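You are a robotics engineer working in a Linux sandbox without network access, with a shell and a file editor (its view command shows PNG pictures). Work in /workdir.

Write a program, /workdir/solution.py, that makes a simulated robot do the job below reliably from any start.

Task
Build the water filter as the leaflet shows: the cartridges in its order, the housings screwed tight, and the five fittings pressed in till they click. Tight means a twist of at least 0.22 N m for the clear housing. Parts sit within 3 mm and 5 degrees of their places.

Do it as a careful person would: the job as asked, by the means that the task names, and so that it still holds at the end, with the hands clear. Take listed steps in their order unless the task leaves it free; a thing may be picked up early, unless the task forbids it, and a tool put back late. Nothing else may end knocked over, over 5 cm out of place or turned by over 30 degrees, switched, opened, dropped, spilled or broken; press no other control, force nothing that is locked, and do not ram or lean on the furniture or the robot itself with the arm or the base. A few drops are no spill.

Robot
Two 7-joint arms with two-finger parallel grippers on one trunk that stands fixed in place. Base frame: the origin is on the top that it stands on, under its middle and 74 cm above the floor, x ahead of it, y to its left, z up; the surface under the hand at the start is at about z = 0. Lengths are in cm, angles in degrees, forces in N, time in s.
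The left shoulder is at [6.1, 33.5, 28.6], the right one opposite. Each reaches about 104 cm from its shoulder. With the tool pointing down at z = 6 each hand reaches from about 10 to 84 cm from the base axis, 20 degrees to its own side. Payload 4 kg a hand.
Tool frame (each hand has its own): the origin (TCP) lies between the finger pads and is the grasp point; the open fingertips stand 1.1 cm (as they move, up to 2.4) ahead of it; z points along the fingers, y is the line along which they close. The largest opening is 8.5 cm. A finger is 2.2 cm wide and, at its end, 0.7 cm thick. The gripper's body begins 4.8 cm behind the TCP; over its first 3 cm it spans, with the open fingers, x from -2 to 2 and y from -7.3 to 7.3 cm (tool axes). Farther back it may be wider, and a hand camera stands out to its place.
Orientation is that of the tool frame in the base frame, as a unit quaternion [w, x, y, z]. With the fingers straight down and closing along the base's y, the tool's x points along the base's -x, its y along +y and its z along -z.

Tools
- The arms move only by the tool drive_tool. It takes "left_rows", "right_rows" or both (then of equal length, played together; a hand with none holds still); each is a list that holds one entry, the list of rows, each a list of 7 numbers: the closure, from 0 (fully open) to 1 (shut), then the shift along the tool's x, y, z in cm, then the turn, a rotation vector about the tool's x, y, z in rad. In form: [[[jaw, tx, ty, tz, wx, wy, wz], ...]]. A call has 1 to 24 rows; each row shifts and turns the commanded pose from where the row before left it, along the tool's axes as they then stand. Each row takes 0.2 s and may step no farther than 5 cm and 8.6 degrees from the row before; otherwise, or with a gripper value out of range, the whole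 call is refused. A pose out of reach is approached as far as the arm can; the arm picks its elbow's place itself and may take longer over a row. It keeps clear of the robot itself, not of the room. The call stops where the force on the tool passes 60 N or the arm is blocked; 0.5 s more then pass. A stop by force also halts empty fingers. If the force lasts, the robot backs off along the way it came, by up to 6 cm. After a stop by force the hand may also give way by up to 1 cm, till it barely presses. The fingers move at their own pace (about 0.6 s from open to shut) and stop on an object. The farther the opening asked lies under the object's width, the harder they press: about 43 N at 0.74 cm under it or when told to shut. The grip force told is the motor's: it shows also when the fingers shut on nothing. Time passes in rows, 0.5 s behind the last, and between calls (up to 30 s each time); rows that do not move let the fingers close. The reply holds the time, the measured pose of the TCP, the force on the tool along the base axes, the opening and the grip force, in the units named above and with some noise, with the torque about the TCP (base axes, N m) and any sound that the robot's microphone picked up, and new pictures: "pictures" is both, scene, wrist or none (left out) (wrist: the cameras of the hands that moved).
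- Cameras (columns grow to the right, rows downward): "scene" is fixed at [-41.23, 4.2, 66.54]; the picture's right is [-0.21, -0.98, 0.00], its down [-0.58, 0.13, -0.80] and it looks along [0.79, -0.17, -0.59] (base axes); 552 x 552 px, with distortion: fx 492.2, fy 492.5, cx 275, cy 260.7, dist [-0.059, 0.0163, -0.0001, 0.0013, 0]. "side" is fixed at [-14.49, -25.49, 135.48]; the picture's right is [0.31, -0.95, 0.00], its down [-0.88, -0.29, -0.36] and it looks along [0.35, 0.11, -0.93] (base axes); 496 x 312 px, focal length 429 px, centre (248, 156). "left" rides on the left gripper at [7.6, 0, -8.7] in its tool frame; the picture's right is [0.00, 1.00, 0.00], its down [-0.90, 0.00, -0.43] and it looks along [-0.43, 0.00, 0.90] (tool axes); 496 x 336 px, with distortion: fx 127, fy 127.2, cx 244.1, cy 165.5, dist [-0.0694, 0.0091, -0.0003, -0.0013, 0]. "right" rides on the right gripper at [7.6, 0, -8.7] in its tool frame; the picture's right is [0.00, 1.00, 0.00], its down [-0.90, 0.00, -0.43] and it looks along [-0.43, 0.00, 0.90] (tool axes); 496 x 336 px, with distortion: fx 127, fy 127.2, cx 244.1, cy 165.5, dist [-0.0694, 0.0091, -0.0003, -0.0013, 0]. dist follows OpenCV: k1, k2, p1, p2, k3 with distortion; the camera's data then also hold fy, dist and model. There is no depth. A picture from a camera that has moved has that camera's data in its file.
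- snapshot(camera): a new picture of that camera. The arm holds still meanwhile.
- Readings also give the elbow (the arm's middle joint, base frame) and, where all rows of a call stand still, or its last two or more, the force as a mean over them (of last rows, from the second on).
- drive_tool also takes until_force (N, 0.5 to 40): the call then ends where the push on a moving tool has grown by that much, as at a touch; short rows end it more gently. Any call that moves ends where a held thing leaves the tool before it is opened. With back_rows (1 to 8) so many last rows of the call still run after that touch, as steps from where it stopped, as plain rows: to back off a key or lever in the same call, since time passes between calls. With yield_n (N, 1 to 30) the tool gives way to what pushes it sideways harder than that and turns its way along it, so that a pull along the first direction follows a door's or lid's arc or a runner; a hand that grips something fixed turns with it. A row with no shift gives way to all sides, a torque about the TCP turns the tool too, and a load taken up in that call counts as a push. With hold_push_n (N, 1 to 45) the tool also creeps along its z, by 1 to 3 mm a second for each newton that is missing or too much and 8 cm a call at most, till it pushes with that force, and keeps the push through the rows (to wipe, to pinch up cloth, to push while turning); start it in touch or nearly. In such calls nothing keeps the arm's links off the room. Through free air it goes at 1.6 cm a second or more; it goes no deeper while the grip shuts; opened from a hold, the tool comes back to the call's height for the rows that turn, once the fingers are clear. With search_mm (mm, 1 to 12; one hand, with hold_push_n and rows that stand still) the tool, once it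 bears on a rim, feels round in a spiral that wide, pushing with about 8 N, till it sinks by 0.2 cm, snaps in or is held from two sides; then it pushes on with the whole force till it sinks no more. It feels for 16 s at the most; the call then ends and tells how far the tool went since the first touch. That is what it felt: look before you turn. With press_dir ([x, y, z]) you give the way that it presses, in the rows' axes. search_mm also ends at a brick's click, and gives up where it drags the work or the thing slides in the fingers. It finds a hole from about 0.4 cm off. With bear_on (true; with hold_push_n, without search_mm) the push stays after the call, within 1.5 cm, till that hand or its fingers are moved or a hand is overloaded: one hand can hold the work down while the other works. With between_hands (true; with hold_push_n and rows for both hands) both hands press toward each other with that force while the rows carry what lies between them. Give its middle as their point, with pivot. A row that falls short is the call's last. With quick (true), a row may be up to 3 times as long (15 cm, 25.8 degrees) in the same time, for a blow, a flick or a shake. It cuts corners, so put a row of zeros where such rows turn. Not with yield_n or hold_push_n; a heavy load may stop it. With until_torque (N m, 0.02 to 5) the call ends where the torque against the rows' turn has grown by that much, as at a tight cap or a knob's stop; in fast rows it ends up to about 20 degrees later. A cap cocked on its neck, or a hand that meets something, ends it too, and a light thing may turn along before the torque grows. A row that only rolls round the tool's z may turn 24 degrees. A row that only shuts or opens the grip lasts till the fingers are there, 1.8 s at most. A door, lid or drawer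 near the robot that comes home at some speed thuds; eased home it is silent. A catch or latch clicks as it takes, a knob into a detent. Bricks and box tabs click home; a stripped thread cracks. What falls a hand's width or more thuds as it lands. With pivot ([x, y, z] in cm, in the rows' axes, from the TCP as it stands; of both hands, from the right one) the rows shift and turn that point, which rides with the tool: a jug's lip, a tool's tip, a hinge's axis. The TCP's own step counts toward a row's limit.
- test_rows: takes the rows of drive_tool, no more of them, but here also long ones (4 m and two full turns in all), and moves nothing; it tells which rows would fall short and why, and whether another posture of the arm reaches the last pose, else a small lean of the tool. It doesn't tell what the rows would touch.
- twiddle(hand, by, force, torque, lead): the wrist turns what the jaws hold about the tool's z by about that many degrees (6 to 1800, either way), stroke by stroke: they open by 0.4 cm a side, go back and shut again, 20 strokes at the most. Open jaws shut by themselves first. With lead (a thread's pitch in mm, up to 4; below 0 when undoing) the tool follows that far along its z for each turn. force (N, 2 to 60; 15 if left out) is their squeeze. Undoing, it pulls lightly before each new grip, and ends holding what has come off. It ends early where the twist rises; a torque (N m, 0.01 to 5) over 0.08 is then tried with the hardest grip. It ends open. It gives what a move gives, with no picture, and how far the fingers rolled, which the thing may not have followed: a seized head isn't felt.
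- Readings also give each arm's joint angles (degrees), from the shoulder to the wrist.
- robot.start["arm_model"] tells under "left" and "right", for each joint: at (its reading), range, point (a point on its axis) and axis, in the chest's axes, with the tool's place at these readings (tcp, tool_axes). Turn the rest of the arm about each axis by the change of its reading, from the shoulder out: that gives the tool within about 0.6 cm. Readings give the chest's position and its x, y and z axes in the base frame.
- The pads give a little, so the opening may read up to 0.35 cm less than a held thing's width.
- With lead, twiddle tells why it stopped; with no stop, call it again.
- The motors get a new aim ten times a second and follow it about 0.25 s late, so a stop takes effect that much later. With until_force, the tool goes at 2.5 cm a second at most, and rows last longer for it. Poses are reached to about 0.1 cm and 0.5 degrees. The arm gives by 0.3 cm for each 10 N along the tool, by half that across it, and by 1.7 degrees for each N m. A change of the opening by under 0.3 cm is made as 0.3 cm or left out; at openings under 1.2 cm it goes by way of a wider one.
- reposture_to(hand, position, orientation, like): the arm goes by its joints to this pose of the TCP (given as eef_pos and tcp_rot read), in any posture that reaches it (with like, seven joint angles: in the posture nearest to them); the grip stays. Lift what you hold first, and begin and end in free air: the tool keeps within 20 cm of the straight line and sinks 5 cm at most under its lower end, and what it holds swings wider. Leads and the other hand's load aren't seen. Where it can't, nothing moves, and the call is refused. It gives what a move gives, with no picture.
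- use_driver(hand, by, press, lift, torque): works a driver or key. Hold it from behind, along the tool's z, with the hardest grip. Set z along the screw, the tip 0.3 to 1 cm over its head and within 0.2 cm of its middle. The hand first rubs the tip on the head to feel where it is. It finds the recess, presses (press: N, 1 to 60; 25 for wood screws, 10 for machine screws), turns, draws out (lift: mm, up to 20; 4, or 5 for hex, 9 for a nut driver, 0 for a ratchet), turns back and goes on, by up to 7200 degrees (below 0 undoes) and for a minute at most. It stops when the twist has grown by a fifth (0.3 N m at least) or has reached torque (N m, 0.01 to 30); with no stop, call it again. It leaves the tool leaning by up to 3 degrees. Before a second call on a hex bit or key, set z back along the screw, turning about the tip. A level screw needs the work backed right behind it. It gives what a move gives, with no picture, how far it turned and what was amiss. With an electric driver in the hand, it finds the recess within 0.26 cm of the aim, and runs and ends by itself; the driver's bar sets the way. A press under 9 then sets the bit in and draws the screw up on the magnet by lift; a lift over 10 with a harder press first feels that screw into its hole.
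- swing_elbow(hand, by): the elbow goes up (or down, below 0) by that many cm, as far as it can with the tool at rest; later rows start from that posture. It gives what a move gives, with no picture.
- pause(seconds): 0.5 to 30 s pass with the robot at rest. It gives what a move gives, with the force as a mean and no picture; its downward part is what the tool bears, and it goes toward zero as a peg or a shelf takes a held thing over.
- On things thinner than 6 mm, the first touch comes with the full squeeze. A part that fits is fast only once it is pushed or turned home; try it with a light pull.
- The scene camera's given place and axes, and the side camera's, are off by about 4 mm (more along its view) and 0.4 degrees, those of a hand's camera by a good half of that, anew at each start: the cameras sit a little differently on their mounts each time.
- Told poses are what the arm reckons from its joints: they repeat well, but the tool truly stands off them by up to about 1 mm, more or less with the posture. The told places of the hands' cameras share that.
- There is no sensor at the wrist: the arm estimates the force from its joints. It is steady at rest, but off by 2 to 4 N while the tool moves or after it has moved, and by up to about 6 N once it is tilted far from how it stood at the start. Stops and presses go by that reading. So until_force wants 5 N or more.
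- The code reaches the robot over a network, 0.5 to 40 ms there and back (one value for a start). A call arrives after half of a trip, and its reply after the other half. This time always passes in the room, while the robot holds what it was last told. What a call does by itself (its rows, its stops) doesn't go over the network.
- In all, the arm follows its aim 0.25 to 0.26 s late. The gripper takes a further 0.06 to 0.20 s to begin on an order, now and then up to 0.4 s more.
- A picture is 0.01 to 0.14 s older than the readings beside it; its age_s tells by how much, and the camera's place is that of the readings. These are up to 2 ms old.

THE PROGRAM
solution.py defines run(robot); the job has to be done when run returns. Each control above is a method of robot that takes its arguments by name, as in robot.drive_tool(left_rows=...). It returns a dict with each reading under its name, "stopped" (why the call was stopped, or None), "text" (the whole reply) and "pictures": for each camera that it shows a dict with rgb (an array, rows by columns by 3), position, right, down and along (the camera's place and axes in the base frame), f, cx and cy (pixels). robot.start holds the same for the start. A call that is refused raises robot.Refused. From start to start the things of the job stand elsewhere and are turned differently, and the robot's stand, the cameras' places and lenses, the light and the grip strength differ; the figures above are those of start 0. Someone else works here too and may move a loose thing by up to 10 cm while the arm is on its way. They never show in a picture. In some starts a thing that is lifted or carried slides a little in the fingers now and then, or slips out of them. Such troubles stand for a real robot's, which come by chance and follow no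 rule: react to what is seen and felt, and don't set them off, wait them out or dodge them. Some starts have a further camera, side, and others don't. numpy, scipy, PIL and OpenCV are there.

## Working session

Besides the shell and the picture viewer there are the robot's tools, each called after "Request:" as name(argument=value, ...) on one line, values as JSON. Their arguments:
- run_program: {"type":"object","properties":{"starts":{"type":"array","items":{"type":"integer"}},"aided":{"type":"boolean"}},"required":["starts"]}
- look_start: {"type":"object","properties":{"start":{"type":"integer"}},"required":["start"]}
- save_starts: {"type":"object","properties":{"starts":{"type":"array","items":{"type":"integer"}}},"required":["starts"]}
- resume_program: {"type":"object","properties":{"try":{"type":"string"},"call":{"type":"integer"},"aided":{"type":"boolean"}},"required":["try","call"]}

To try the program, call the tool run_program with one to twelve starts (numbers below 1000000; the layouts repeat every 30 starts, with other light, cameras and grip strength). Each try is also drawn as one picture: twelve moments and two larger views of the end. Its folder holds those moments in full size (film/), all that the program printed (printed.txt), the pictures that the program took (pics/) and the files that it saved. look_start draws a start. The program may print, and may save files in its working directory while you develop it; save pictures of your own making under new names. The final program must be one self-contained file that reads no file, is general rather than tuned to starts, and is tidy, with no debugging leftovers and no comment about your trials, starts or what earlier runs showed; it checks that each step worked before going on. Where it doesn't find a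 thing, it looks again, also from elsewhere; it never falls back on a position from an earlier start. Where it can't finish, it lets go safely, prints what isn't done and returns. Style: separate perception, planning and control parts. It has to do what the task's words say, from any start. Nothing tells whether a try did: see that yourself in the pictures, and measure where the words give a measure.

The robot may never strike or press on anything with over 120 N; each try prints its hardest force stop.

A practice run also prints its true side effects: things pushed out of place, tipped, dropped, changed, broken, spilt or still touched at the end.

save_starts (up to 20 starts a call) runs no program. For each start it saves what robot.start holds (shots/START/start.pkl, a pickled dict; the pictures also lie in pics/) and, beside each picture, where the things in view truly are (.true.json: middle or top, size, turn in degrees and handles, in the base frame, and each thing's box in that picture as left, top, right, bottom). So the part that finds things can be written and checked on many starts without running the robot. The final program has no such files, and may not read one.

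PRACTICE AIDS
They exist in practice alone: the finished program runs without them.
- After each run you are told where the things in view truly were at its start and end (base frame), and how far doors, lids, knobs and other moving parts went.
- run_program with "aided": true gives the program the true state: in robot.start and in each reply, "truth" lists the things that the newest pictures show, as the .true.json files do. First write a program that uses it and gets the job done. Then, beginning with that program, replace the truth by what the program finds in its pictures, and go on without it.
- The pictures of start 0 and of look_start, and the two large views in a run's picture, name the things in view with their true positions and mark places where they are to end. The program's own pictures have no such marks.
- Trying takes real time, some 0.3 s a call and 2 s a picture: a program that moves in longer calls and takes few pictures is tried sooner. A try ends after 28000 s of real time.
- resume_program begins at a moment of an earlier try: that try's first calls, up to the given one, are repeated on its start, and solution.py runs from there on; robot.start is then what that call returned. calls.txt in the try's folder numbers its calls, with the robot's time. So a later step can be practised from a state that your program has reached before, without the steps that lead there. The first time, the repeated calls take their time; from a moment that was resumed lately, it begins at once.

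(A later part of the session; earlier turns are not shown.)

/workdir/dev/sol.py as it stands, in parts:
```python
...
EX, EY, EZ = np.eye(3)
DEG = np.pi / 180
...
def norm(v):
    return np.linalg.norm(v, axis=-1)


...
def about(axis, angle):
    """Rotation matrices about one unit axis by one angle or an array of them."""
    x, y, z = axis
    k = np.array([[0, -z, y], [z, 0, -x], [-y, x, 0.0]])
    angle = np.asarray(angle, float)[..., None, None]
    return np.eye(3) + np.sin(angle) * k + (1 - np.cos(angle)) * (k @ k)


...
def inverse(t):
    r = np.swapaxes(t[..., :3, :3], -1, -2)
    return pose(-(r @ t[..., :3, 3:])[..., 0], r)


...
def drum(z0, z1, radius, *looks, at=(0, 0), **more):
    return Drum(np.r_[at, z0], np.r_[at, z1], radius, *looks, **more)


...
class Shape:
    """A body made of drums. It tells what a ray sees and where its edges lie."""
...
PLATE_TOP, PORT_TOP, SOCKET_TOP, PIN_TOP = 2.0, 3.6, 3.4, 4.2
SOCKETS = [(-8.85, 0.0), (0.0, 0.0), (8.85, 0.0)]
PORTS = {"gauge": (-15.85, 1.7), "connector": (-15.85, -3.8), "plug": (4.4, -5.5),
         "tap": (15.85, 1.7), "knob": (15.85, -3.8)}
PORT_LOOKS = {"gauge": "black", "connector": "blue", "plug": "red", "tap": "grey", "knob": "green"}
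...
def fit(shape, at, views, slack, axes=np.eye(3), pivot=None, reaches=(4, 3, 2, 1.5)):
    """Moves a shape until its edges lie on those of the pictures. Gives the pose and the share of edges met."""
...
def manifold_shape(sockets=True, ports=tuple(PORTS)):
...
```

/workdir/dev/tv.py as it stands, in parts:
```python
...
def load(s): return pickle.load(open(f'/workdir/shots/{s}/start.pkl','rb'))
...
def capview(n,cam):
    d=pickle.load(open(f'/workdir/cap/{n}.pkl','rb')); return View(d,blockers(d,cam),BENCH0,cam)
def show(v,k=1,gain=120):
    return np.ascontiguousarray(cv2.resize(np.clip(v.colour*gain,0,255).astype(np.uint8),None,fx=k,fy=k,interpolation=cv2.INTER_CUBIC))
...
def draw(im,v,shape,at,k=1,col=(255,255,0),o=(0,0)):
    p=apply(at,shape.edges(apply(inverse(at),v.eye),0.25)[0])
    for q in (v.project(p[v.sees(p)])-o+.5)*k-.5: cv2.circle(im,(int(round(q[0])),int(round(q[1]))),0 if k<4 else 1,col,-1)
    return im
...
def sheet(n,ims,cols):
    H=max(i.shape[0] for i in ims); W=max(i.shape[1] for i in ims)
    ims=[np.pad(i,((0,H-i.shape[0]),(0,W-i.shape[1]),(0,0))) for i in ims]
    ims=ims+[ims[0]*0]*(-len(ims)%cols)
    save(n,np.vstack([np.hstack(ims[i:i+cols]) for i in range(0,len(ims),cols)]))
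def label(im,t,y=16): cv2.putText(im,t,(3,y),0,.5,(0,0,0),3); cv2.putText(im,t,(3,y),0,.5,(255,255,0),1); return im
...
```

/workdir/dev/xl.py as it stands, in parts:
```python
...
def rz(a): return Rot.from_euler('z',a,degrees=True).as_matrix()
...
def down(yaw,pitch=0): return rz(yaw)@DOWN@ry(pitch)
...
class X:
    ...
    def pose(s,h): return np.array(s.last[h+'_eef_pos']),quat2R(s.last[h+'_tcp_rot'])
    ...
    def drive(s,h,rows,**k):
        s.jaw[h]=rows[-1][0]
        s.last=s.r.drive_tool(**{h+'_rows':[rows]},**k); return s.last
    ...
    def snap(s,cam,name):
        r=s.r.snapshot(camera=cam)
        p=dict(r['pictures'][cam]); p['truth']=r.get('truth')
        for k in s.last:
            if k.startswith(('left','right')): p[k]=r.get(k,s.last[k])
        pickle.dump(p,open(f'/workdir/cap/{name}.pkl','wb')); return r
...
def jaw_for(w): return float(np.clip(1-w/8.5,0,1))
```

View /workdir/v/cal.png

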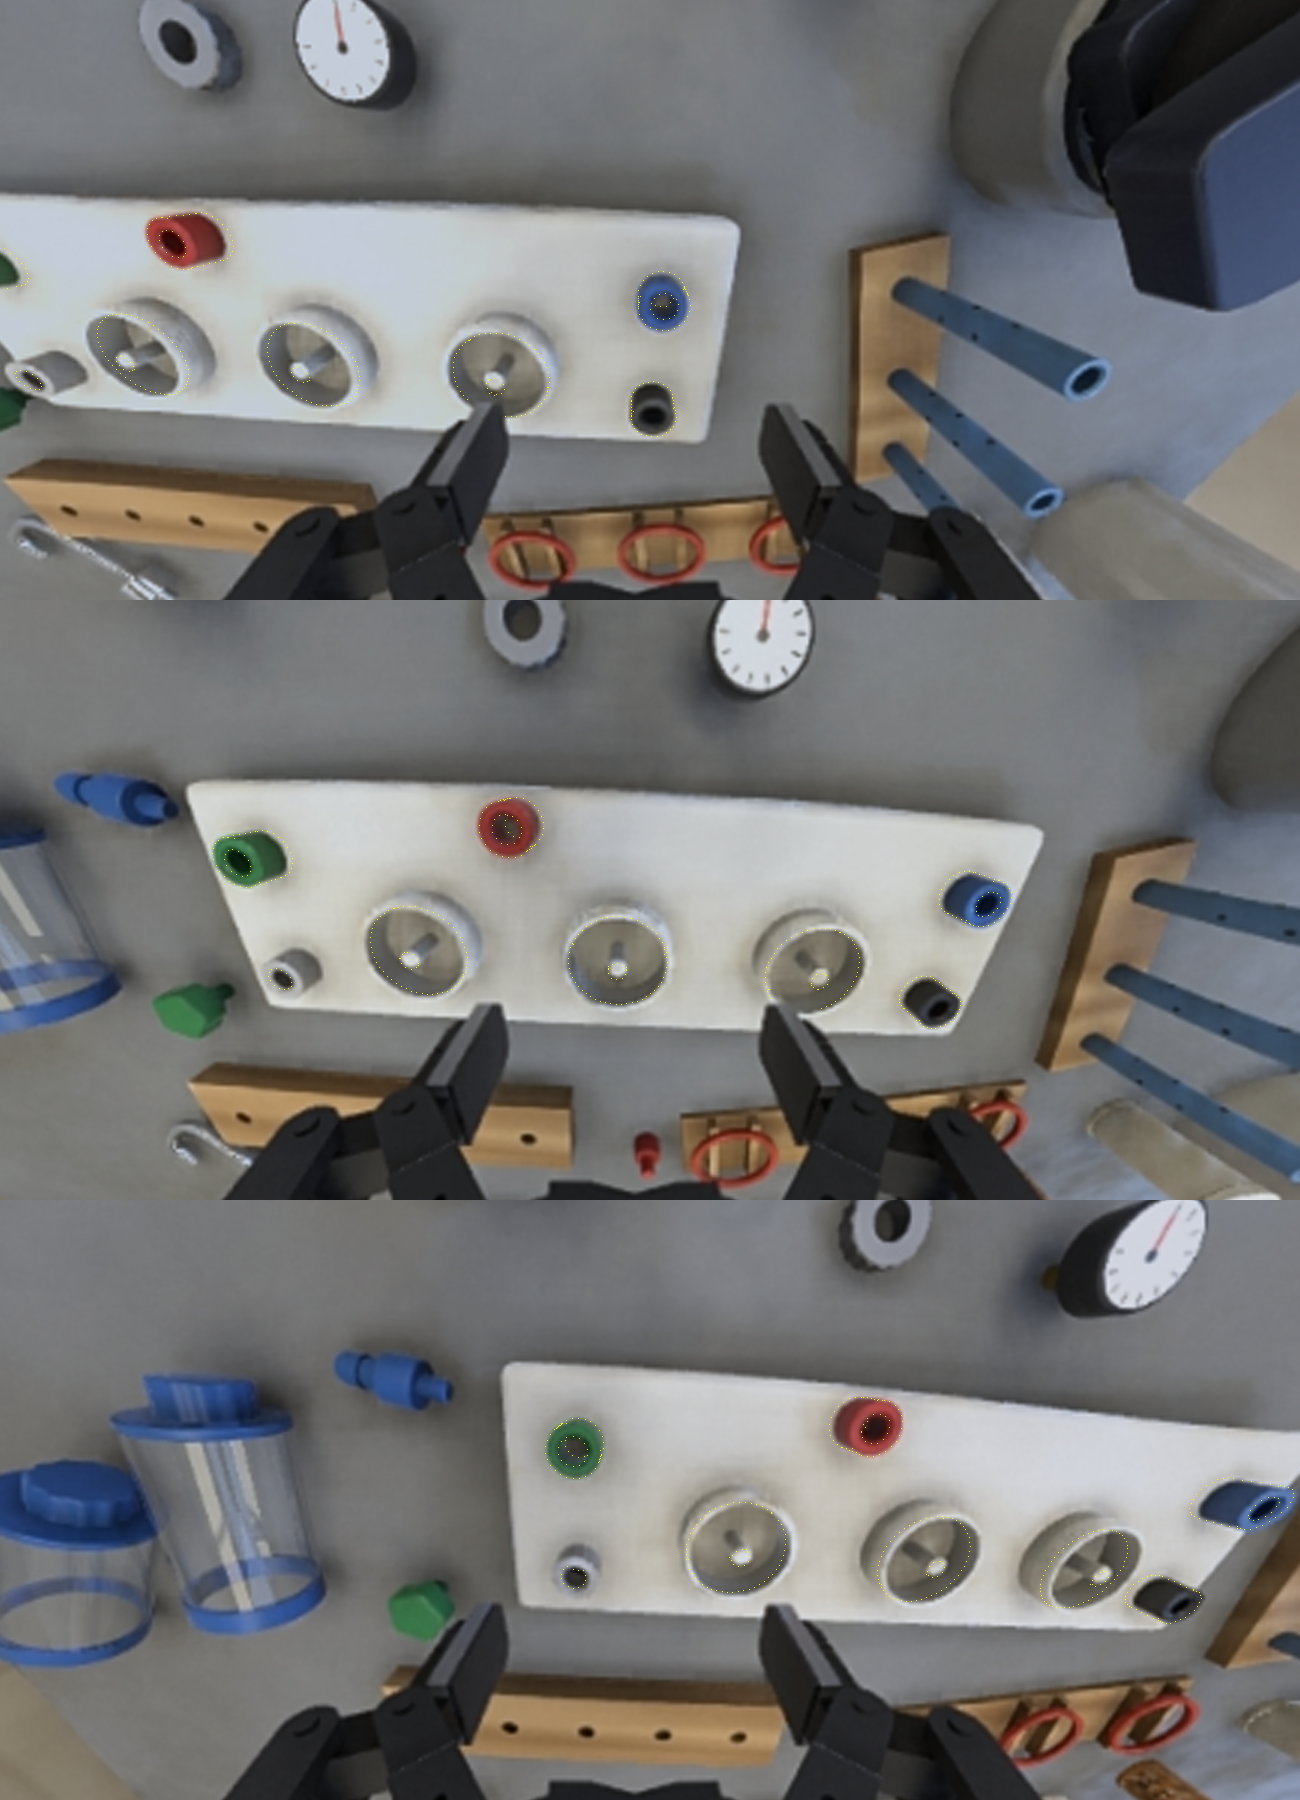

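```bash
cd /workdir; cat > dev/mech.py <<'E'
import sys
sys.path.insert(0,'/workdir/dev')
from xl import *
MP=np.array([33.02,-13.73,0]); MY=-45.3
def mf(x,y,z=0): return MP+rz(MY)@[x,y,z]
SOCK=[mf(-8.85,0),mf(0,0),mf(8.85,0)]
def Z(z): return np.array([0,0,z])
def tip(w): return np.sqrt(5.7**2-(3.7-(8.5-w)/2)**2)-3.24
def near(r,p,names=None,d=6):
    for t in r.get('truth',{}).get('things',[]) if isinstance(r.get('truth'),dict) else r.get('truth',[]):
        if np.linalg.norm(np.array(t['centre'][:2])-p[:2])<d: print('   T',t['name'],t['centre'],'tilt',t['tilt'],'yaw',t['yaw'],t['foot_top_z'],t['size'])
class Q(X):
    quiet=True
    def go(s,h,p,R=None,jaw=None,step=4.8,astep=8.3,**k):
        if R is None: R=s.pose(h)[1]
        rows=s.rows(h,p,R,jaw,step,astep)
        while rows:
            r=s.drive(h,rows[:24],**k); rows=rows[24:]
            if r['stopped']: print('STOP',r['stopped'],r[h+'_eef_pos'],r[h+'_force']); break
        return r
    def say(s,h,tag):
        r=s.last; extra=[l for l in r['text'].split('\n') if not l.startswith(('left','right','chest','t:','truth'))]
        print(tag,'t',r['t'],r[h+'_eef_pos'],'F',r[h+'_force'],'M',r[h+'_wrist_torque'],'w',r[h+'_gripper_width'],r[h+'_grip_force'],' | '.join(extra)[:400])
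    def jawto(s,h,w):
        s.drive(h,[[jaw_for(w),0,0,0,0,0,0]]); s.say(h,f'jaw {w}')
E
cat > solution.py <<'E'
import sys
sys.path.insert(0,'/workdir/dev')
from mech import *
def run(robot):
    x=Q(robot); h='left'
    x.go('right',[45,-48,34])
    seals=[np.array(p) for p in ([23.8,14.5,0],[31.0,9.1,0],[38.2,3.8,0])]
    for i,(p,w) in enumerate(zip(seals,(5.8,5.5,5.9))):
        R=down(-37+90)
        x.go(h,p+Z(14),R,jaw_for(7.2)); x.go(h,p+Z(1.9-0.45+tip(5.8)))
        x.snap(h,f'seal{i}_pre')
        x.jawto(h,w); x.go(h,p+Z(9)); r=x.snap(h,f'seal{i}_held'); near(r,p); x.say(h,'held')
        s=SOCK[i]; x.go(h,s+Z(9),down(MY))
        x.go(h,s+Z(4.2+tip(5.8)-0.45)); r=x.snap(h,f'seal{i}_above'); near(r,s); x.say(h,'above')
        x.go(h,s+Z(2.1+tip(5.8)),until_force=8,step=0.5); x.say(h,'down'); r=x.snap(h,f'seal{i}_down'); near(r,s)
        x.jawto(h,7.2); x.go(h,s+Z(9)); r=x.snap(h,f'seal{i}_after'); near(r,s)
E
```

```text
(no output)
```

Request:
run_program(starts=[0], aided=true)

```text
start 0: the program ran to its end; ended at 40 s after 43 calls; force stops 0; side effects: none; picture: runs/009_start0/film.png
truly, at the start (base frame, cm): red seal middle [23.8, 14.5, 1.9], turned -37.0 degrees; core tube middle [10.1, 3.0, 5.6], turned -28.0 degrees; white cartridge middle [14.6, 24.6, 3.6], turned 178.0 degrees; grey collar middle [26.6, -25.9, 0.6], turned -165.0 degrees; red seal middle [31.0, 9.1, 1.9], turned -37.0 degrees; core tube middle [12.5, 7.6, 5.6], turned -28.0 degrees; black cartridge middle [3.8, -12.0, 3.6], turned -74.0 degrees; grey collar middle [36.0, -50.5, 0.6], turned 177.0 degrees; red seal middle [38.2, 3.8, 1.9], turned -37.0 degrees; core tube middle [15.0, 12.2, 5.6], turned -28.0 degrees; orange cartridge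 middle [24.1, 26.3, 3.6], turned 155.0 degrees; grey collar middle [41.9, -46.9, 0.6], turned 145.0 degrees; clear housing middle [55.1, -37.0, 2.9], turned -141.0 degrees; clear housing middle [30.1, -37.5, 2.9], turned -3.0 degrees; clear housing middle [65.2, -41.7, 2.9], turned -169.0 degrees; pressure gauge middle [21.1, -19.4, 1.8], turned -1.0 degrees
truly, at the end (base frame, cm): red seal middle [23.7, 14.5, 1.9], turned -37.0 degrees; core tube middle [10.1, 3.0, 5.6], turned -28.0 degrees; white cartridge middle [14.6, 24.6, 3.6], turned 178.0 degrees; grey collar middle [26.6, -25.9, 0.6], turned -165.0 degrees; red seal middle [31.3, 9.2, 1.9], turned -36.0 degrees; core tube middle [12.5, 7.6, 5.6], turned -28.0 degrees; black cartridge middle [3.8, -12.0, 3.6], turned -74.0 degrees; grey collar middle [36.0, -50.5, 0.6], turned 177.0 degrees; red seal middle [39.0, -20.0, 4.5], turned -132.0 degrees; core tube middle [15.0, 12.2, 5.6], turned -28.0 degrees; orange cartridge middle [24.1, 26.3, 3.6], turned 155.0 degrees; grey collar middle [41.9, -46.9, 0.6], turned 145.0 degrees; clear housing middle [55.1, -37.0, 2.9], turned -141.0 degrees; clear housing middle [30.1, -37.5, 2.9], turned -3.0 degrees; clear housing middle [65.2, -41.7, 2.9], turned -169.0 degrees; pressure gauge middle [21.1, -19.4, 1.8], turned -1.0 degrees
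 (left hand): the force on the tool changed by as much as was asked; the commanded pose now lies on the row's line, as far along as the tool got [26.73, -7.51, 4.75] [-1.5, 0.3, 3.2]
down t 12.5 [26.73, -7.51, 4.75] F [-1.5, 0.3, 3.2] M [0.04, -0.21, 0.12] w 5.85 0.4 stopped in row 4 (left hand): the force on the tool changed by as much as was asked; the commanded pose now lies on the row's line, as far along as the tool got
jaw 7.2 t 13.6 [26.84, -7.43, 4.72] F [-2.7, 0.3, 1.6] M [0.01, -0.43, 0.11] w 7.24 0.1 
jaw 5.5 t 19.3 [30.92, 9.12, 3.4] F [0.1, 0.0, 1.7] M [0.06, 0.0, 0.06] w 5.58 0.6 
   T red seal [31.3, 9.2, 1.9] tilt 0 yaw -36.0 [1.6, 2.1] [6.0, 6.0, 0.5]
held t 20.2 [31.03, 9.08, 8.99] F [0.1, 0.0, 0.7] M [0.09, -0.04, 0.04] w 5.58 0.1 
above t 24.0 [33.05, -13.79, 5.71] F [0.9, 0.8, 2.1] M [-0.04, 0.06, 0.06] w 5.58 0.1 
STOP stopped in row 4 (left hand): the force on the tool changed by as much as was asked; the commanded pose now lies on the row's line, as far along as the tool got [33.05, -13.78, 4.82] [-1.2, 0.2, 1.1]
down t 25.6 [33.05, -13.78, 4.82] F [-1.2, 0.2, 1.1] M [0.03, -0.16, 0.0] w 5.58 0.3 stopped in row 4 (left hand): the force on the tool changed by as much as was asked; the commanded pose now lies on the row's line, as far along as the tool got
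jaw 7.2 t 26.5 [33.05, -13.77, 4.81] F [-0.5, 0.0, 0.0] M [-0.01, -0.12, -0.01] w 7.24 0.2 
jaw 5.9 t 32.5 [38.19, 3.91, 3.33] F [-0.7, 1.4, 0.9] M [-0.16, -0.09, 0.04] w 5.95 0.2 
   T red seal [38.2, 3.6, 7.6] tilt 1 yaw -37.0 [7.3, 7.9] [6.0, 6.0, 0.5]
held t 33.4 [38.18, 3.74, 9.05] F [-1.4, 1.0, 0.5] M [0.02, -0.2, 0.0] w 5.95 0.5 
   T red seal [39.1, -19.9, 4.0] tilt 19 yaw -134.0 [2.7, 5.4] [6.0, 6.0, 0.5]
above t 37.0 [39.31, -20.02, 5.87] F [0.1, 1.1, 2.0] M [-0.11, 0.1, 0.09] w 5.95 0.3 
STOP stopped in row 4 (left hand): the force on the tool changed by as much as was asked; the commanded pose now lies on the row's line, as far along as the tool got [39.17, -20.09, 4.7] [-1.1, 0.2, 1.7]
down t 38.6 [39.17, -20.09, 4.7] F [-1.1, 0.2, 1.7] M [-0.01, -0.01, 0.04] w 5.95 0.4 stopped in row 4 (left hand): the force on the tool changed by as much as was asked; the commanded pose now lies on the row's line, as far along as the tool got
   T red seal [39.0, -20.0, 4.5] tilt 3 yaw -132.0 [4.1, 4.9] [6.0, 6.0, 0.5]
jaw 7.2 t 39.5 [39.28, -20.0, 4.69] F [0.0, -1.5, 1.9] M [0.29, -0.08, -0.09] w 7.28 0.1 
   T red seal [39.0, -20.0, 4.5] tilt 3 yaw -132.0 [4.1, 4.9] [6.0, 6.0, 0.5]
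```

```bash
cd /workdir; cut -c1-200 runs/009_start0/printed.txt; cd dev; cat > t2.py <<'E'
from tv import *
import sys
names=sys.argv[2:]
ims=[]
for n in names:
    d=pickle.load(open(f'/workdir/cap/{n}.pkl','rb'))
    im=np.ascontiguousarray(cv2.resize(d['rgb'][100:290,144:344],None,fx=2.4,fy=2.4,interpolation=cv2.INTER_CUBIC)); ims.append(label(im,n))
sheet('t2',ims,int(sys.argv[1]))
E
python3 t2.py 4 seal0_pre seal0_held seal1_pre seal1_held seal2_pre seal2_held seal2_above seal2_down seal2_after
```

```text
jaw 5.8 t 6.5 [23.81, 14.42, 3.42] F [0.5, 1.2, 1.7] M [-0.03, 0.08, 0.03] w 5.88 0.8 
   T red seal [23.7, 14.5, 1.9] tilt 0 yaw -37.0 [1.6, 2.1] [6.0, 6.0, 0.5]
held t 7.4 [23.8, 14.51, 8.97] F [-0.5, 2.4, -1.5] M [-0.26, -0.02, 0.08] w 5.85 0.0 
above t 11.0 [26.81, -7.42, 5.78] F [0.0, 1.2, 2.2] M [-0.12, -0.16, 0.04] w 5.85 0.1 
STOP stopped in row 4 (left hand): the force on the tool changed by as much as was asked; the commanded pose now lies on the row's line, as far along as the tool got [26.73, -7.51, 4.75] [-1.5, 0.3, 3
down t 12.5 [26.73, -7.51, 4.75] F [-1.5, 0.3, 3.2] M [0.04, -0.21, 0.12] w 5.85 0.4 stopped in row 4 (left hand): the force on the tool changed by as much as was asked; the commanded pose now lies on
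jaw 7.2 t 13.6 [26.84, -7.43, 4.72] F [-2.7, 0.3, 1.6] M [0.01, -0.43, 0.11] w 7.24 0.1 
jaw 5.5 t 19.3 [30.92, 9.12, 3.4] F [0.1, 0.0, 1.7] M [0.06, 0.0, 0.06] w 5.58 0.6 
   T red seal [31.3, 9.2, 1.9] tilt 0 yaw -36.0 [1.6, 2.1] [6.0, 6.0, 0.5]
held t 20.2 [31.03, 9.08, 8.99] F [0.1, 0.0, 0.7] M [0.09, -0.04, 0.04] w 5.58 0.1 
above t 24.0 [33.05, -13.79, 5.71] F [0.9, 0.8, 2.1] M [-0.04, 0.06, 0.06] w 5.58 0.1 
STOP stopped in row 4 (left hand): the force on the tool changed by as much as was asked; the commanded pose now lies on the row's line, as far along as the tool got [33.05, -13.78, 4.82] [-1.2, 0.2, 
down t 25.6 [33.05, -13.78, 4.82] F [-1.2, 0.2, 1.1] M [0.03, -0.16, 0.0] w 5.58 0.3 stopped in row 4 (left hand): the force on the tool changed by as much as was asked; the commanded pose now lies on
jaw 7.2 t 26.5 [33.05, -13.77, 4.81] F [-0.5, 0.0, 0.0] M [-0.01, -0.12, -0.01] w 7.24 0.2 
jaw 5.9 t 32.5 [38.19, 3.91, 3.33] F [-0.7, 1.4, 0.9] M [-0.16, -0.09, 0.04] w 5.95 0.2 
   T red seal [38.2, 3.6, 7.6] tilt 1 yaw -37.0 [7.3, 7.9] [6.0, 6.0, 0.5]
held t 33.4 [38.18, 3.74, 9.05] F [-1.4, 1.0, 0.5] M [0.02, -0.2, 0.0] w 5.95 0.5 
   T red seal [39.1, -19.9, 4.0] tilt 19 yaw -134.0 [2.7, 5.4] [6.0, 6.0, 0.5]
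above t 37.0 [39.31, -20.02, 5.87] F [0.1, 1.1, 2.0] M [-0.11, 0.1, 0.09] w 5.95 0.3 
STOP stopped in row 4 (left hand): the force on the tool changed by as much as was asked; the commanded pose now lies on the row's line, as far along as the tool got [39.17, -20.09, 4.7] [-1.1, 0.2, 1
down t 38.6 [39.17, -20.09, 4.7] F [-1.1, 0.2, 1.7] M [-0.01, -0.01, 0.04] w 5.95 0.4 stopped in row 4 (left hand): the force on the tool changed by as much as was asked; the commanded pose now lies o
   T red seal [39.0, -20.0, 4.5] tilt 3 yaw -132.0 [4.1, 4.9] [6.0, 6.0, 0.5]
jaw 7.2 t 39.5 [39.28, -20.0, 4.69] F [0.0, -1.5, 1.9] M [0.29, -0.08, -0.09] w 7.28 0.1 
   T red seal [39.0, -20.0, 4.5] tilt 3 yaw -132.0 [4.1, 4.9] [6.0, 6.0, 0.5]
```

View /workdir/v/t2.png

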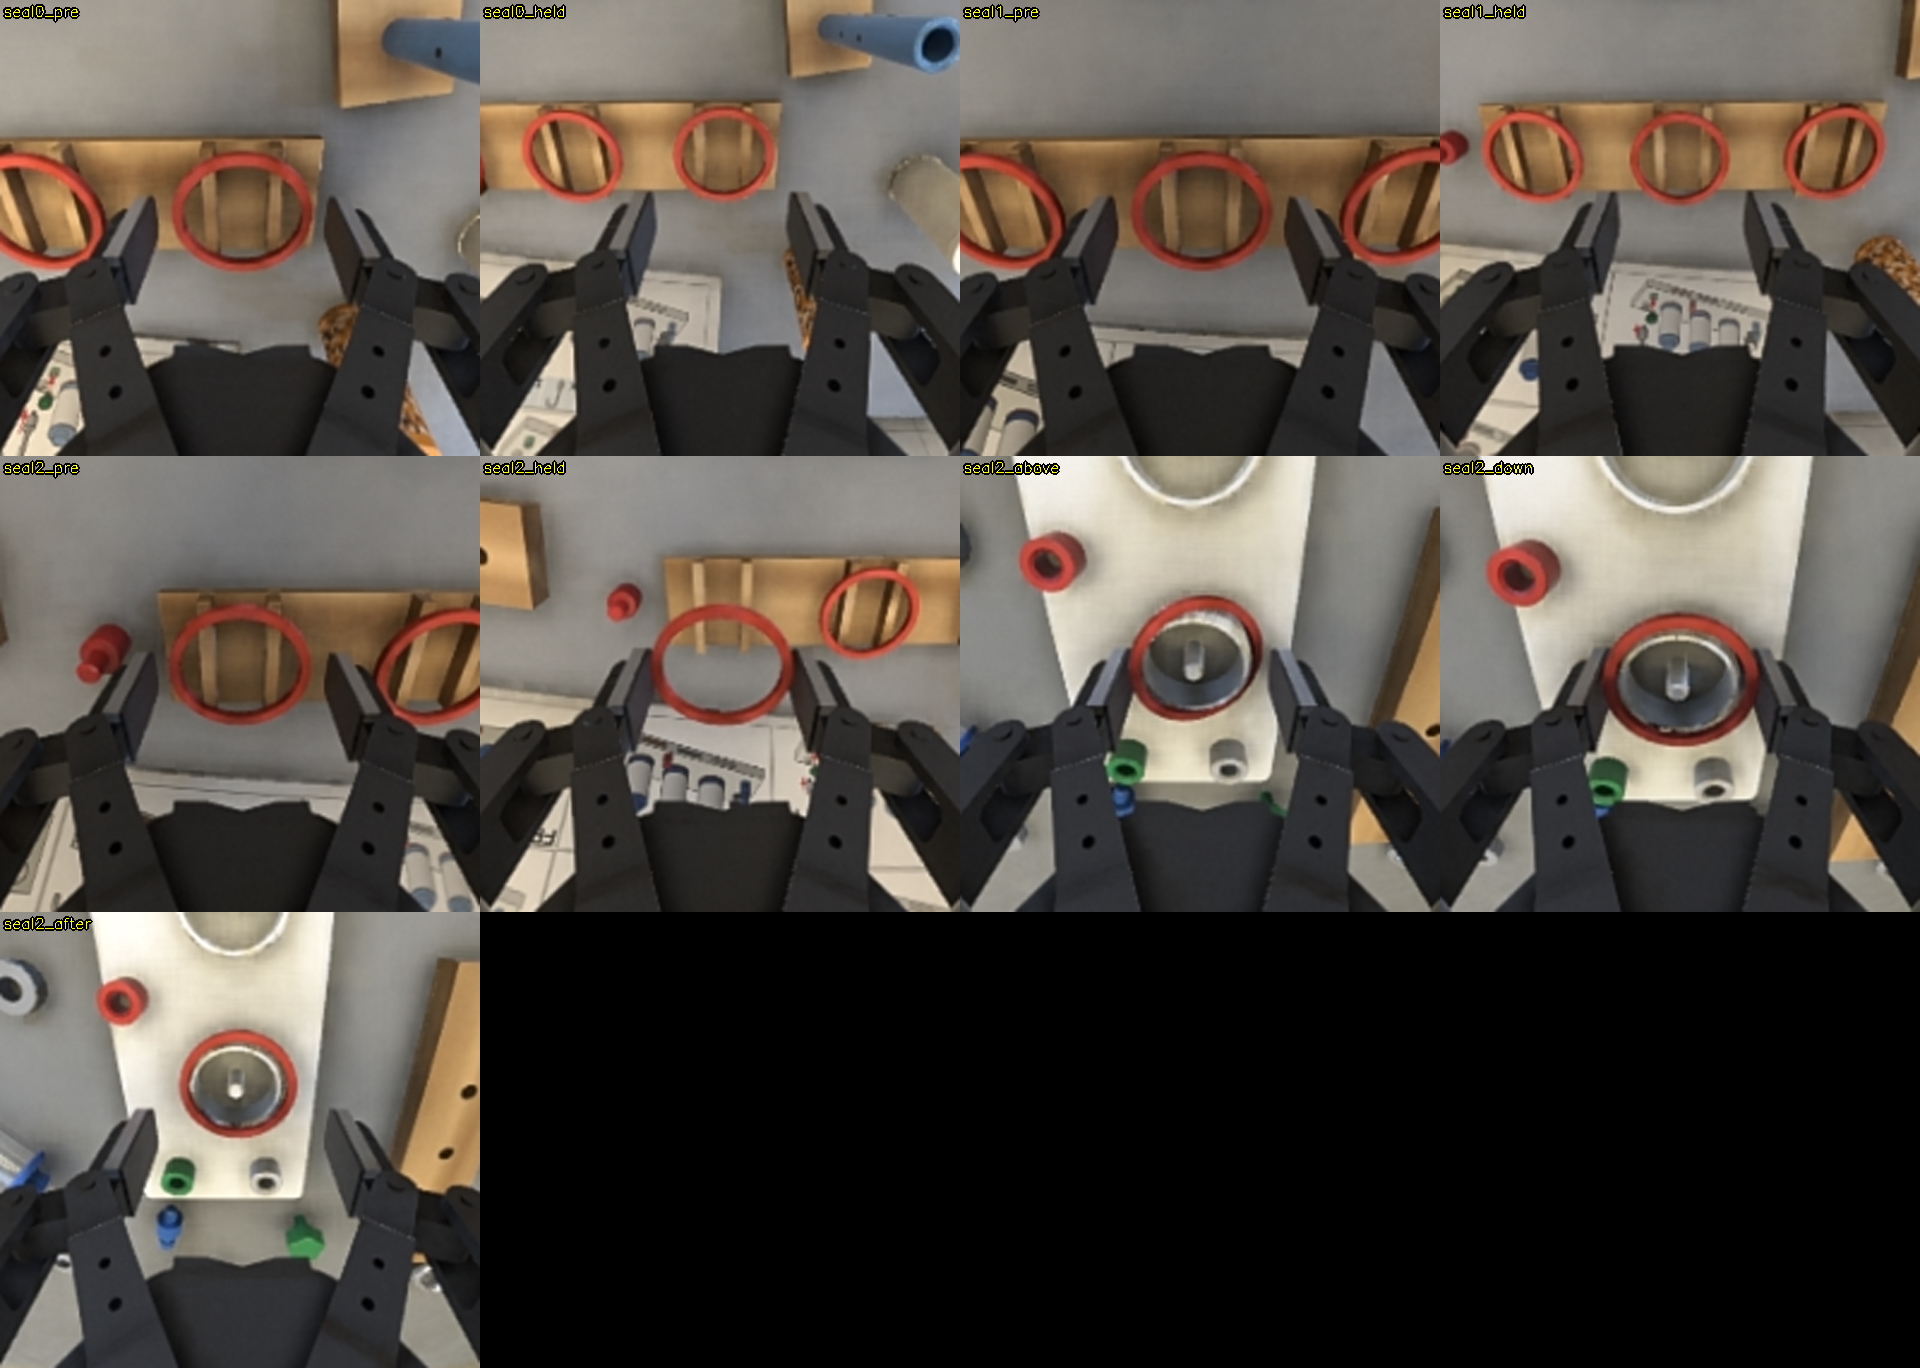

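```bash
cd /workdir/dev; cat > t3.py <<'E'
from tv import *
at=pose([33.02,-13.73,0],about(EZ,-45.3*DEG))
sh=manifold_shape()
ims=[]
for n in ['seal0_above','seal0_down','seal1_down','seal1_after']:
    v=capview(n,'left'); print(n,v.eye)
    im=draw(show(v,4),v,sh,at,4); ims.append(label(im[200:1000,500:1450].copy(),n))
sheet('cal',ims,2)
E
python3 t3.py
```

```text
seal0_above [21.57 -2.13 14.46]
seal0_down [21.5  -2.24 13.44]
seal1_down [27.79 -8.46 13.49]
seal1_after [27.8  -8.41 17.73]
```

View /workdir/v/cal.png

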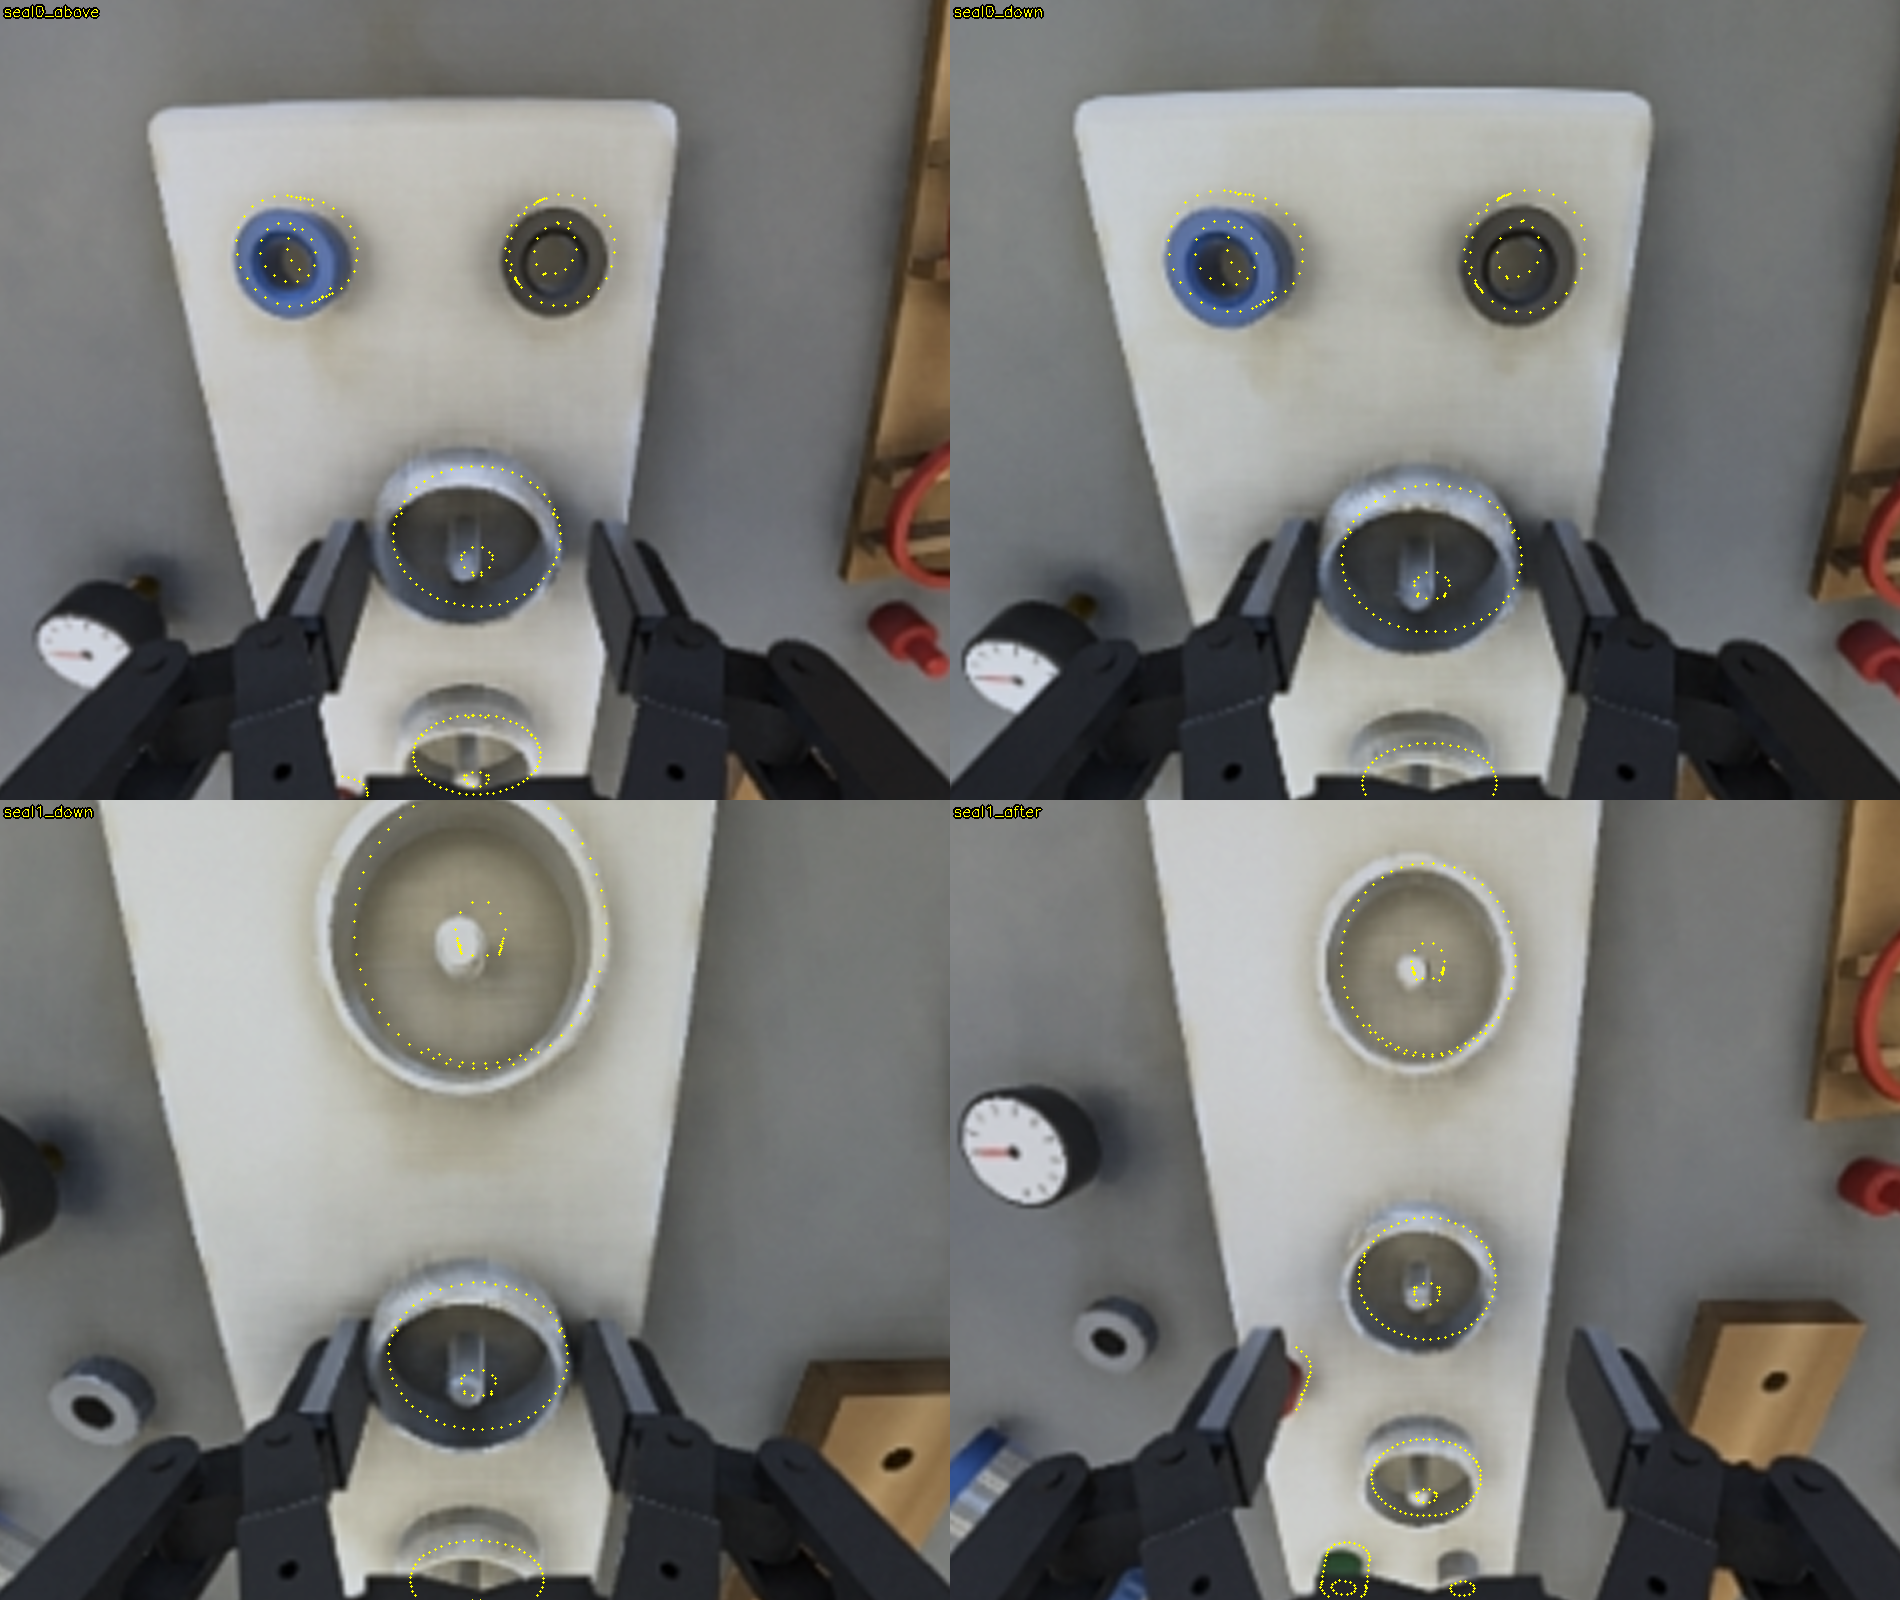

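```bash
cd /workdir/dev; cat > t4.py <<'E'
from tv import *
at=pose([33.02,-13.73,0],about(EZ,-45.3*DEG))
A=[capview(f'base{i}','left') for i in (-14,-7,0,7,14)]
B=[capview(n,'left') for n in ['seal0_above','seal0_down','seal0_after','seal1_above','seal1_down','seal1_after']]
for nm,vs in (('base',A),('seal',B)):
  for name in ('gauge','connector','plug','knob'):
    sh=Shape([drum(PLATE_TOP, PORT_TOP, 1.05, PORT_LOOKS[name], at=PORTS[name], bore=0.56, inside="black")])
    a,s=fit(sh,at,vs,[2,2,2,0,0,0],reaches=(5,4,3,2,1.5))
    print(nm,name,(inverse(at)@a)[:3,3],s)
  for p in SOCKETS:
    sh=Shape([drum(PLATE_TOP, SOCKET_TOP, 2.45, "none", at=p, bore=2.17, inside="soot"),drum(PLATE_TOP, PLATE_TOP + 0.01, 2.17, "soot", at=p),drum(PLATE_TOP, PIN_TOP, 0.39, "soot", "white", at=p)])
    a,s=fit(sh,at,vs,[2,2,2,0,0,0],reaches=(5,4,3,2,1.5))
    print(nm,p,(inverse(at)@a)[:3,3],s)
for v in A[:2]+B[:2]: print(v.focal,v.centre,v.dist,v.size)
E
python3 t4.py; ls -la --time-style=full-iso ../cap/base0.pkl ../cap/seal0_down.pkl
```

```text
base gauge [ 0.04 -0.    0.19] 0.6354145963971783
base connector [0.04 0.03 0.21] 0.46146369779364216
base plug [-0.01 -0.01  0.04] 0.6414250326453166
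base knob [-0.05 -0.05 -0.01] 0.5064912811073701
base (-8.85, 0.0) [-0.01 -0.15  0.57] 0.5435924845536855
base (0.0, 0.0) [-0.06 -0.12  0.49] 0.5678577035348528
base (8.85, 0.0) [-0.1  -0.07  0.44] 0.602655735773069
seal gauge [ 0.24 -0.15  0.13] 0.7152063141706135
seal connector [ 0.26 -0.18 -0.24] 0.5206748316153965
seal plug [ 0.96 -0.46 -0.5 ] 0.5955010340369146
seal knob [ 0.29 -0.25  0.35] 0.18187044821301734
seal (-8.85, 0.0) [ 0.24 -0.32  0.47] 0.639160777329731
seal (0.0, 0.0) [ 0.33 -0.31  0.35] 0.568634575475289
seal (8.85, 0.0) [ 0.44 -0.3   0.33] 0.47922046127453916
[127.  127.2] [244.1 165.5] [-0.07  0.01 -0.   -0.    0.  ] [496 336]
[127.  127.2] [244.1 165.5] [-0.07  0.01 -0.   -0.    0.  ] [496 336]
[127.  127.2] [244.1 165.5] [-0.07  0.01 -0.   -0.    0.  ] [496 336]
[127.  127.2] [244.1 165.5] [-0.07  0.01 -0.   -0.    0.  ] [496 336]
-rw-r--r-- 1 agent agent 501452 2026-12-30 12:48:06.043736332 +0000 ../cap/base0.pkl
-rw-r--r-- 1 agent agent 503499 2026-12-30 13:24:19.419694550 +0000 ../cap/seal0_down.pkl
```

```bash
cd /workdir; cat > solution.py <<'E'
import sys
sys.path.insert(0,'/workdir/dev')
from mech import *
def run(robot):
    x=Q(robot); h='left'
    x.go('right',[45,-48,34])
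    def probe(tag,p,z,w,yaw=MY):
        x.go(h,np.r_[x.pose(h)[0][:2],9]); x.go(h,p+Z(9),down(yaw),jaw_for(w)); x.go(h,p+Z(z+tip(w)+1.3))
        x.go(h,p+Z(z+tip(w)-1),until_force=6,step=0.15); r=robot.pause(seconds=0.5); x.last=r
        print(tag,'w',r[h+'_gripper_width'],'tip z %.2f'%(r[h+'_eef_pos'][2]-tip(min(8.5,r[h+'_gripper_width']))),r[h+'_force'])
    probe('table',mf(-4,-14),0,0); probe('table',mf(-4,-14),0,5.8); probe('table',mf(-4,-14),0,8.5); probe('table',mf(-4,-14),0,3)
    probe('plate',mf(-5,-5),2.3,0)
    probe('plate',mf(-13,-1),2.3,0)
    probe('pin',mf(0,0),4.6,0)
    probe('rim',mf(0,0),3.9,4.0)
    probe('round',mf(0,0),2.4,6.0)
    probe('round',mf(0,0),2.4,7.0)
    probe('port',mf(-15.85,-3.8),3.7,0)
    x.go(h,np.r_[x.pose(h)[0][:2],12],jaw=0)
    i=0
    for yaw,pitch,c,d in [(45,0,(-12,-1),13),(45,25,(-12,-1),14),(45,25,(0,0),14),(45,25,(12,-1),14),(45,0,(12,-1),13),(-45,0,(12,-1),14),(-45,0,(0,-1),14),(-45,0,(-12,-1),14),(-45,25,(-14,-1),15),(-135,0,(-12,-1),14),(-135,0,(0,-1),14),(-135,0,(12,-1),14)]:
        R=down(yaw,-pitch); p=mf(*c,3)-R@(CAM+ALONG*(d+3))
        x.go(h,p,R); x.snap(h,f'm{i}'); i+=1
E
```

```text
(no output)
```

Request:
run_program(starts=[0], aided=true)

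```text
start 0: the program ran to its end; ended at 104 s after 81 calls; force stops 0; side effects: none; picture: runs/010_start0/film.png
truly, at the start (base frame, cm): red seal middle [23.8, 14.5, 1.9], turned -37.0 degrees; core tube middle [10.1, 3.0, 5.6], turned -28.0 degrees; white cartridge middle [14.6, 24.6, 3.6], turned 178.0 degrees; grey collar middle [26.6, -25.9, 0.6], turned -165.0 degrees; red seal middle [31.0, 9.1, 1.9], turned -37.0 degrees; core tube middle [12.5, 7.6, 5.6], turned -28.0 degrees; black cartridge middle [3.8, -12.0, 3.6], turned -74.0 degrees; grey collar middle [36.0, -50.5, 0.6], turned 177.0 degrees; red seal middle [38.2, 3.8, 1.9], turned -37.0 degrees; core tube middle [15.0, 12.2, 5.6], turned -28.0 degrees; orange cartridge middle [24.1, 26.3, 3.6], turned 155.0 degrees; grey collar middle [41.9, -46.9, 0.6], turned 145.0 degrees; clear housing middle [55.1, -37.0, 2.9], turned -141.0 degrees; clear housing middle [30.1, -37.5, 2.9], turned -3.0 degrees; clear housing middle [65.2, -41.7, 2.9], turned -169.0 degrees; pressure gauge middle [21.1, -19.4, 1.8], turned -1.0 degrees
truly, at the end (base frame, cm): red seal middle [23.8, 14.5, 1.9], turned -37.0 degrees; core tube middle [10.1, 3.0, 5.6], turned -28.0 degrees; white cartridge middle [14.6, 24.6, 3.6], turned 178.0 degrees; grey collar middle [26.6, -25.9, 0.6], turned -165.0 degrees; red seal middle [31.0, 9.1, 1.9], turned -37.0 degrees; core tube middle [12.5, 7.6, 5.6], turned -28.0 degrees; black cartridge middle [3.8, -12.0, 3.6], turned -74.0 degrees; grey collar middle [36.0, -50.5, 0.6], turned 177.0 degrees; red seal middle [38.2, 3.8, 1.9], turned -37.0 degrees; core tube middle [15.0, 12.2, 5.6], turned -28.0 degrees; orange cartridge middle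 [24.1, 26.3, 3.6], turned 155.0 degrees; grey collar middle [41.9, -46.9, 0.6], turned 145.0 degrees; clear housing middle [55.1, -37.0, 2.9], turned -141.0 degrees; clear housing middle [30.1, -37.5, 2.9], turned -3.0 degrees; clear housing middle [65.2, -41.7, 2.9], turned -169.0 degrees; pressure gauge middle [23.2, -16.4, 1.3], turned -3.0 degrees
.6, 2.8]
table w 0.0 tip z -0.03 [-0.4, 0.5, 2.5]
STOP stopped in row 3 (left hand): the force on the tool changed by as much as was asked; the commanded pose now lies on the row's line, as far along as the tool got [20.35, -21.14, 4.84] [-1.9, 0.1, 4.1]
table w 5.85 tip z 2.93 [1.1, 0.7, 1.1]
STOP stopped in row 3 (left hand): the force on the tool changed by as much as was asked; the commanded pose now lies on the row's line, as far along as the tool got [20.13, -21.22, 4.11] [-1.0, 0.7, 11.9]
table w 8.43 tip z 3.04 [-0.5, 1.7, 11.8]
STOP stopped in row 13 (left hand): the force on the tool changed by as much as was asked; the commanded pose now lies on the row's line, as far along as the tool got [20.22, -20.75, 2.36] [-1.9, 0.3, 2.0]
table w 3.03 tip z -0.01 [-0.8, -1.0, 0.8]
STOP stopped in row 9 (left hand): the force on the tool changed by as much as was asked; the commanded pose now lies on the row's line, as far along as the tool got [25.97, -13.74, 5.21] [-0.8, 1.9, 1.6]
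plate w 0.0 tip z 2.78 [-0.7, 1.6, 1.2]
STOP stopped in row 9 (left hand): the force on the tool changed by as much as was asked; the commanded pose now lies on the row's line, as far along as the tool got [23.05, -5.23, 5.19] [0.7, 1.1, 1.6]
plate w 0.0 tip z 2.77 [0.0, 0.7, 1.8]
STOP stopped in row 11 (left hand): the force on the tool changed by as much as was asked; the commanded pose now lies on the row's line, as far along as the tool got [33.09, -13.71, 7.22] [0.2, 1.5, 1.8]
pin w 0.0 tip z 4.79 [0.1, 1.3, 1.6]
STOP stopped in row 9 (left hand): the force on the tool changed by as much as was asked; the commanded pose now lies on the row's line, as far along as the tool got [33.04, -13.78, 6.65] [-0.9, 0.5, 1.1]
rim w 4.01 tip z 4.38 [-1.0, 0.0, 0.3]
STOP stopped in row 9 (left hand): the force on the tool changed by as much as was asked; the commanded pose now lies on the row's line, as far along as the tool got [33.08, -13.77, 4.7] [1.0, 0.6, 1.7]
round w 5.98 tip z 2.79 [0.8, 0.4, 1.3]
STOP stopped in row 11 (left hand): the force on the tool changed by as much as was asked; the commanded pose now lies on the row's line, as far along as the tool got [33.05, -13.75, 4.45] [-0.2, -0.6, 1.9]
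round w 7.0 tip z 2.81 [-0.2, -0.9, 1.1]
STOP stopped in row 9 (left hand): the force on the tool changed by as much as was asked; the commanded pose now lies on the row's line, as far along as the tool got [19.21, -5.09, 6.59] [-0.6, 2.2, 0.1]
port w 0.0 tip z 4.16 [-0.2, 2.1, -0.3]
```

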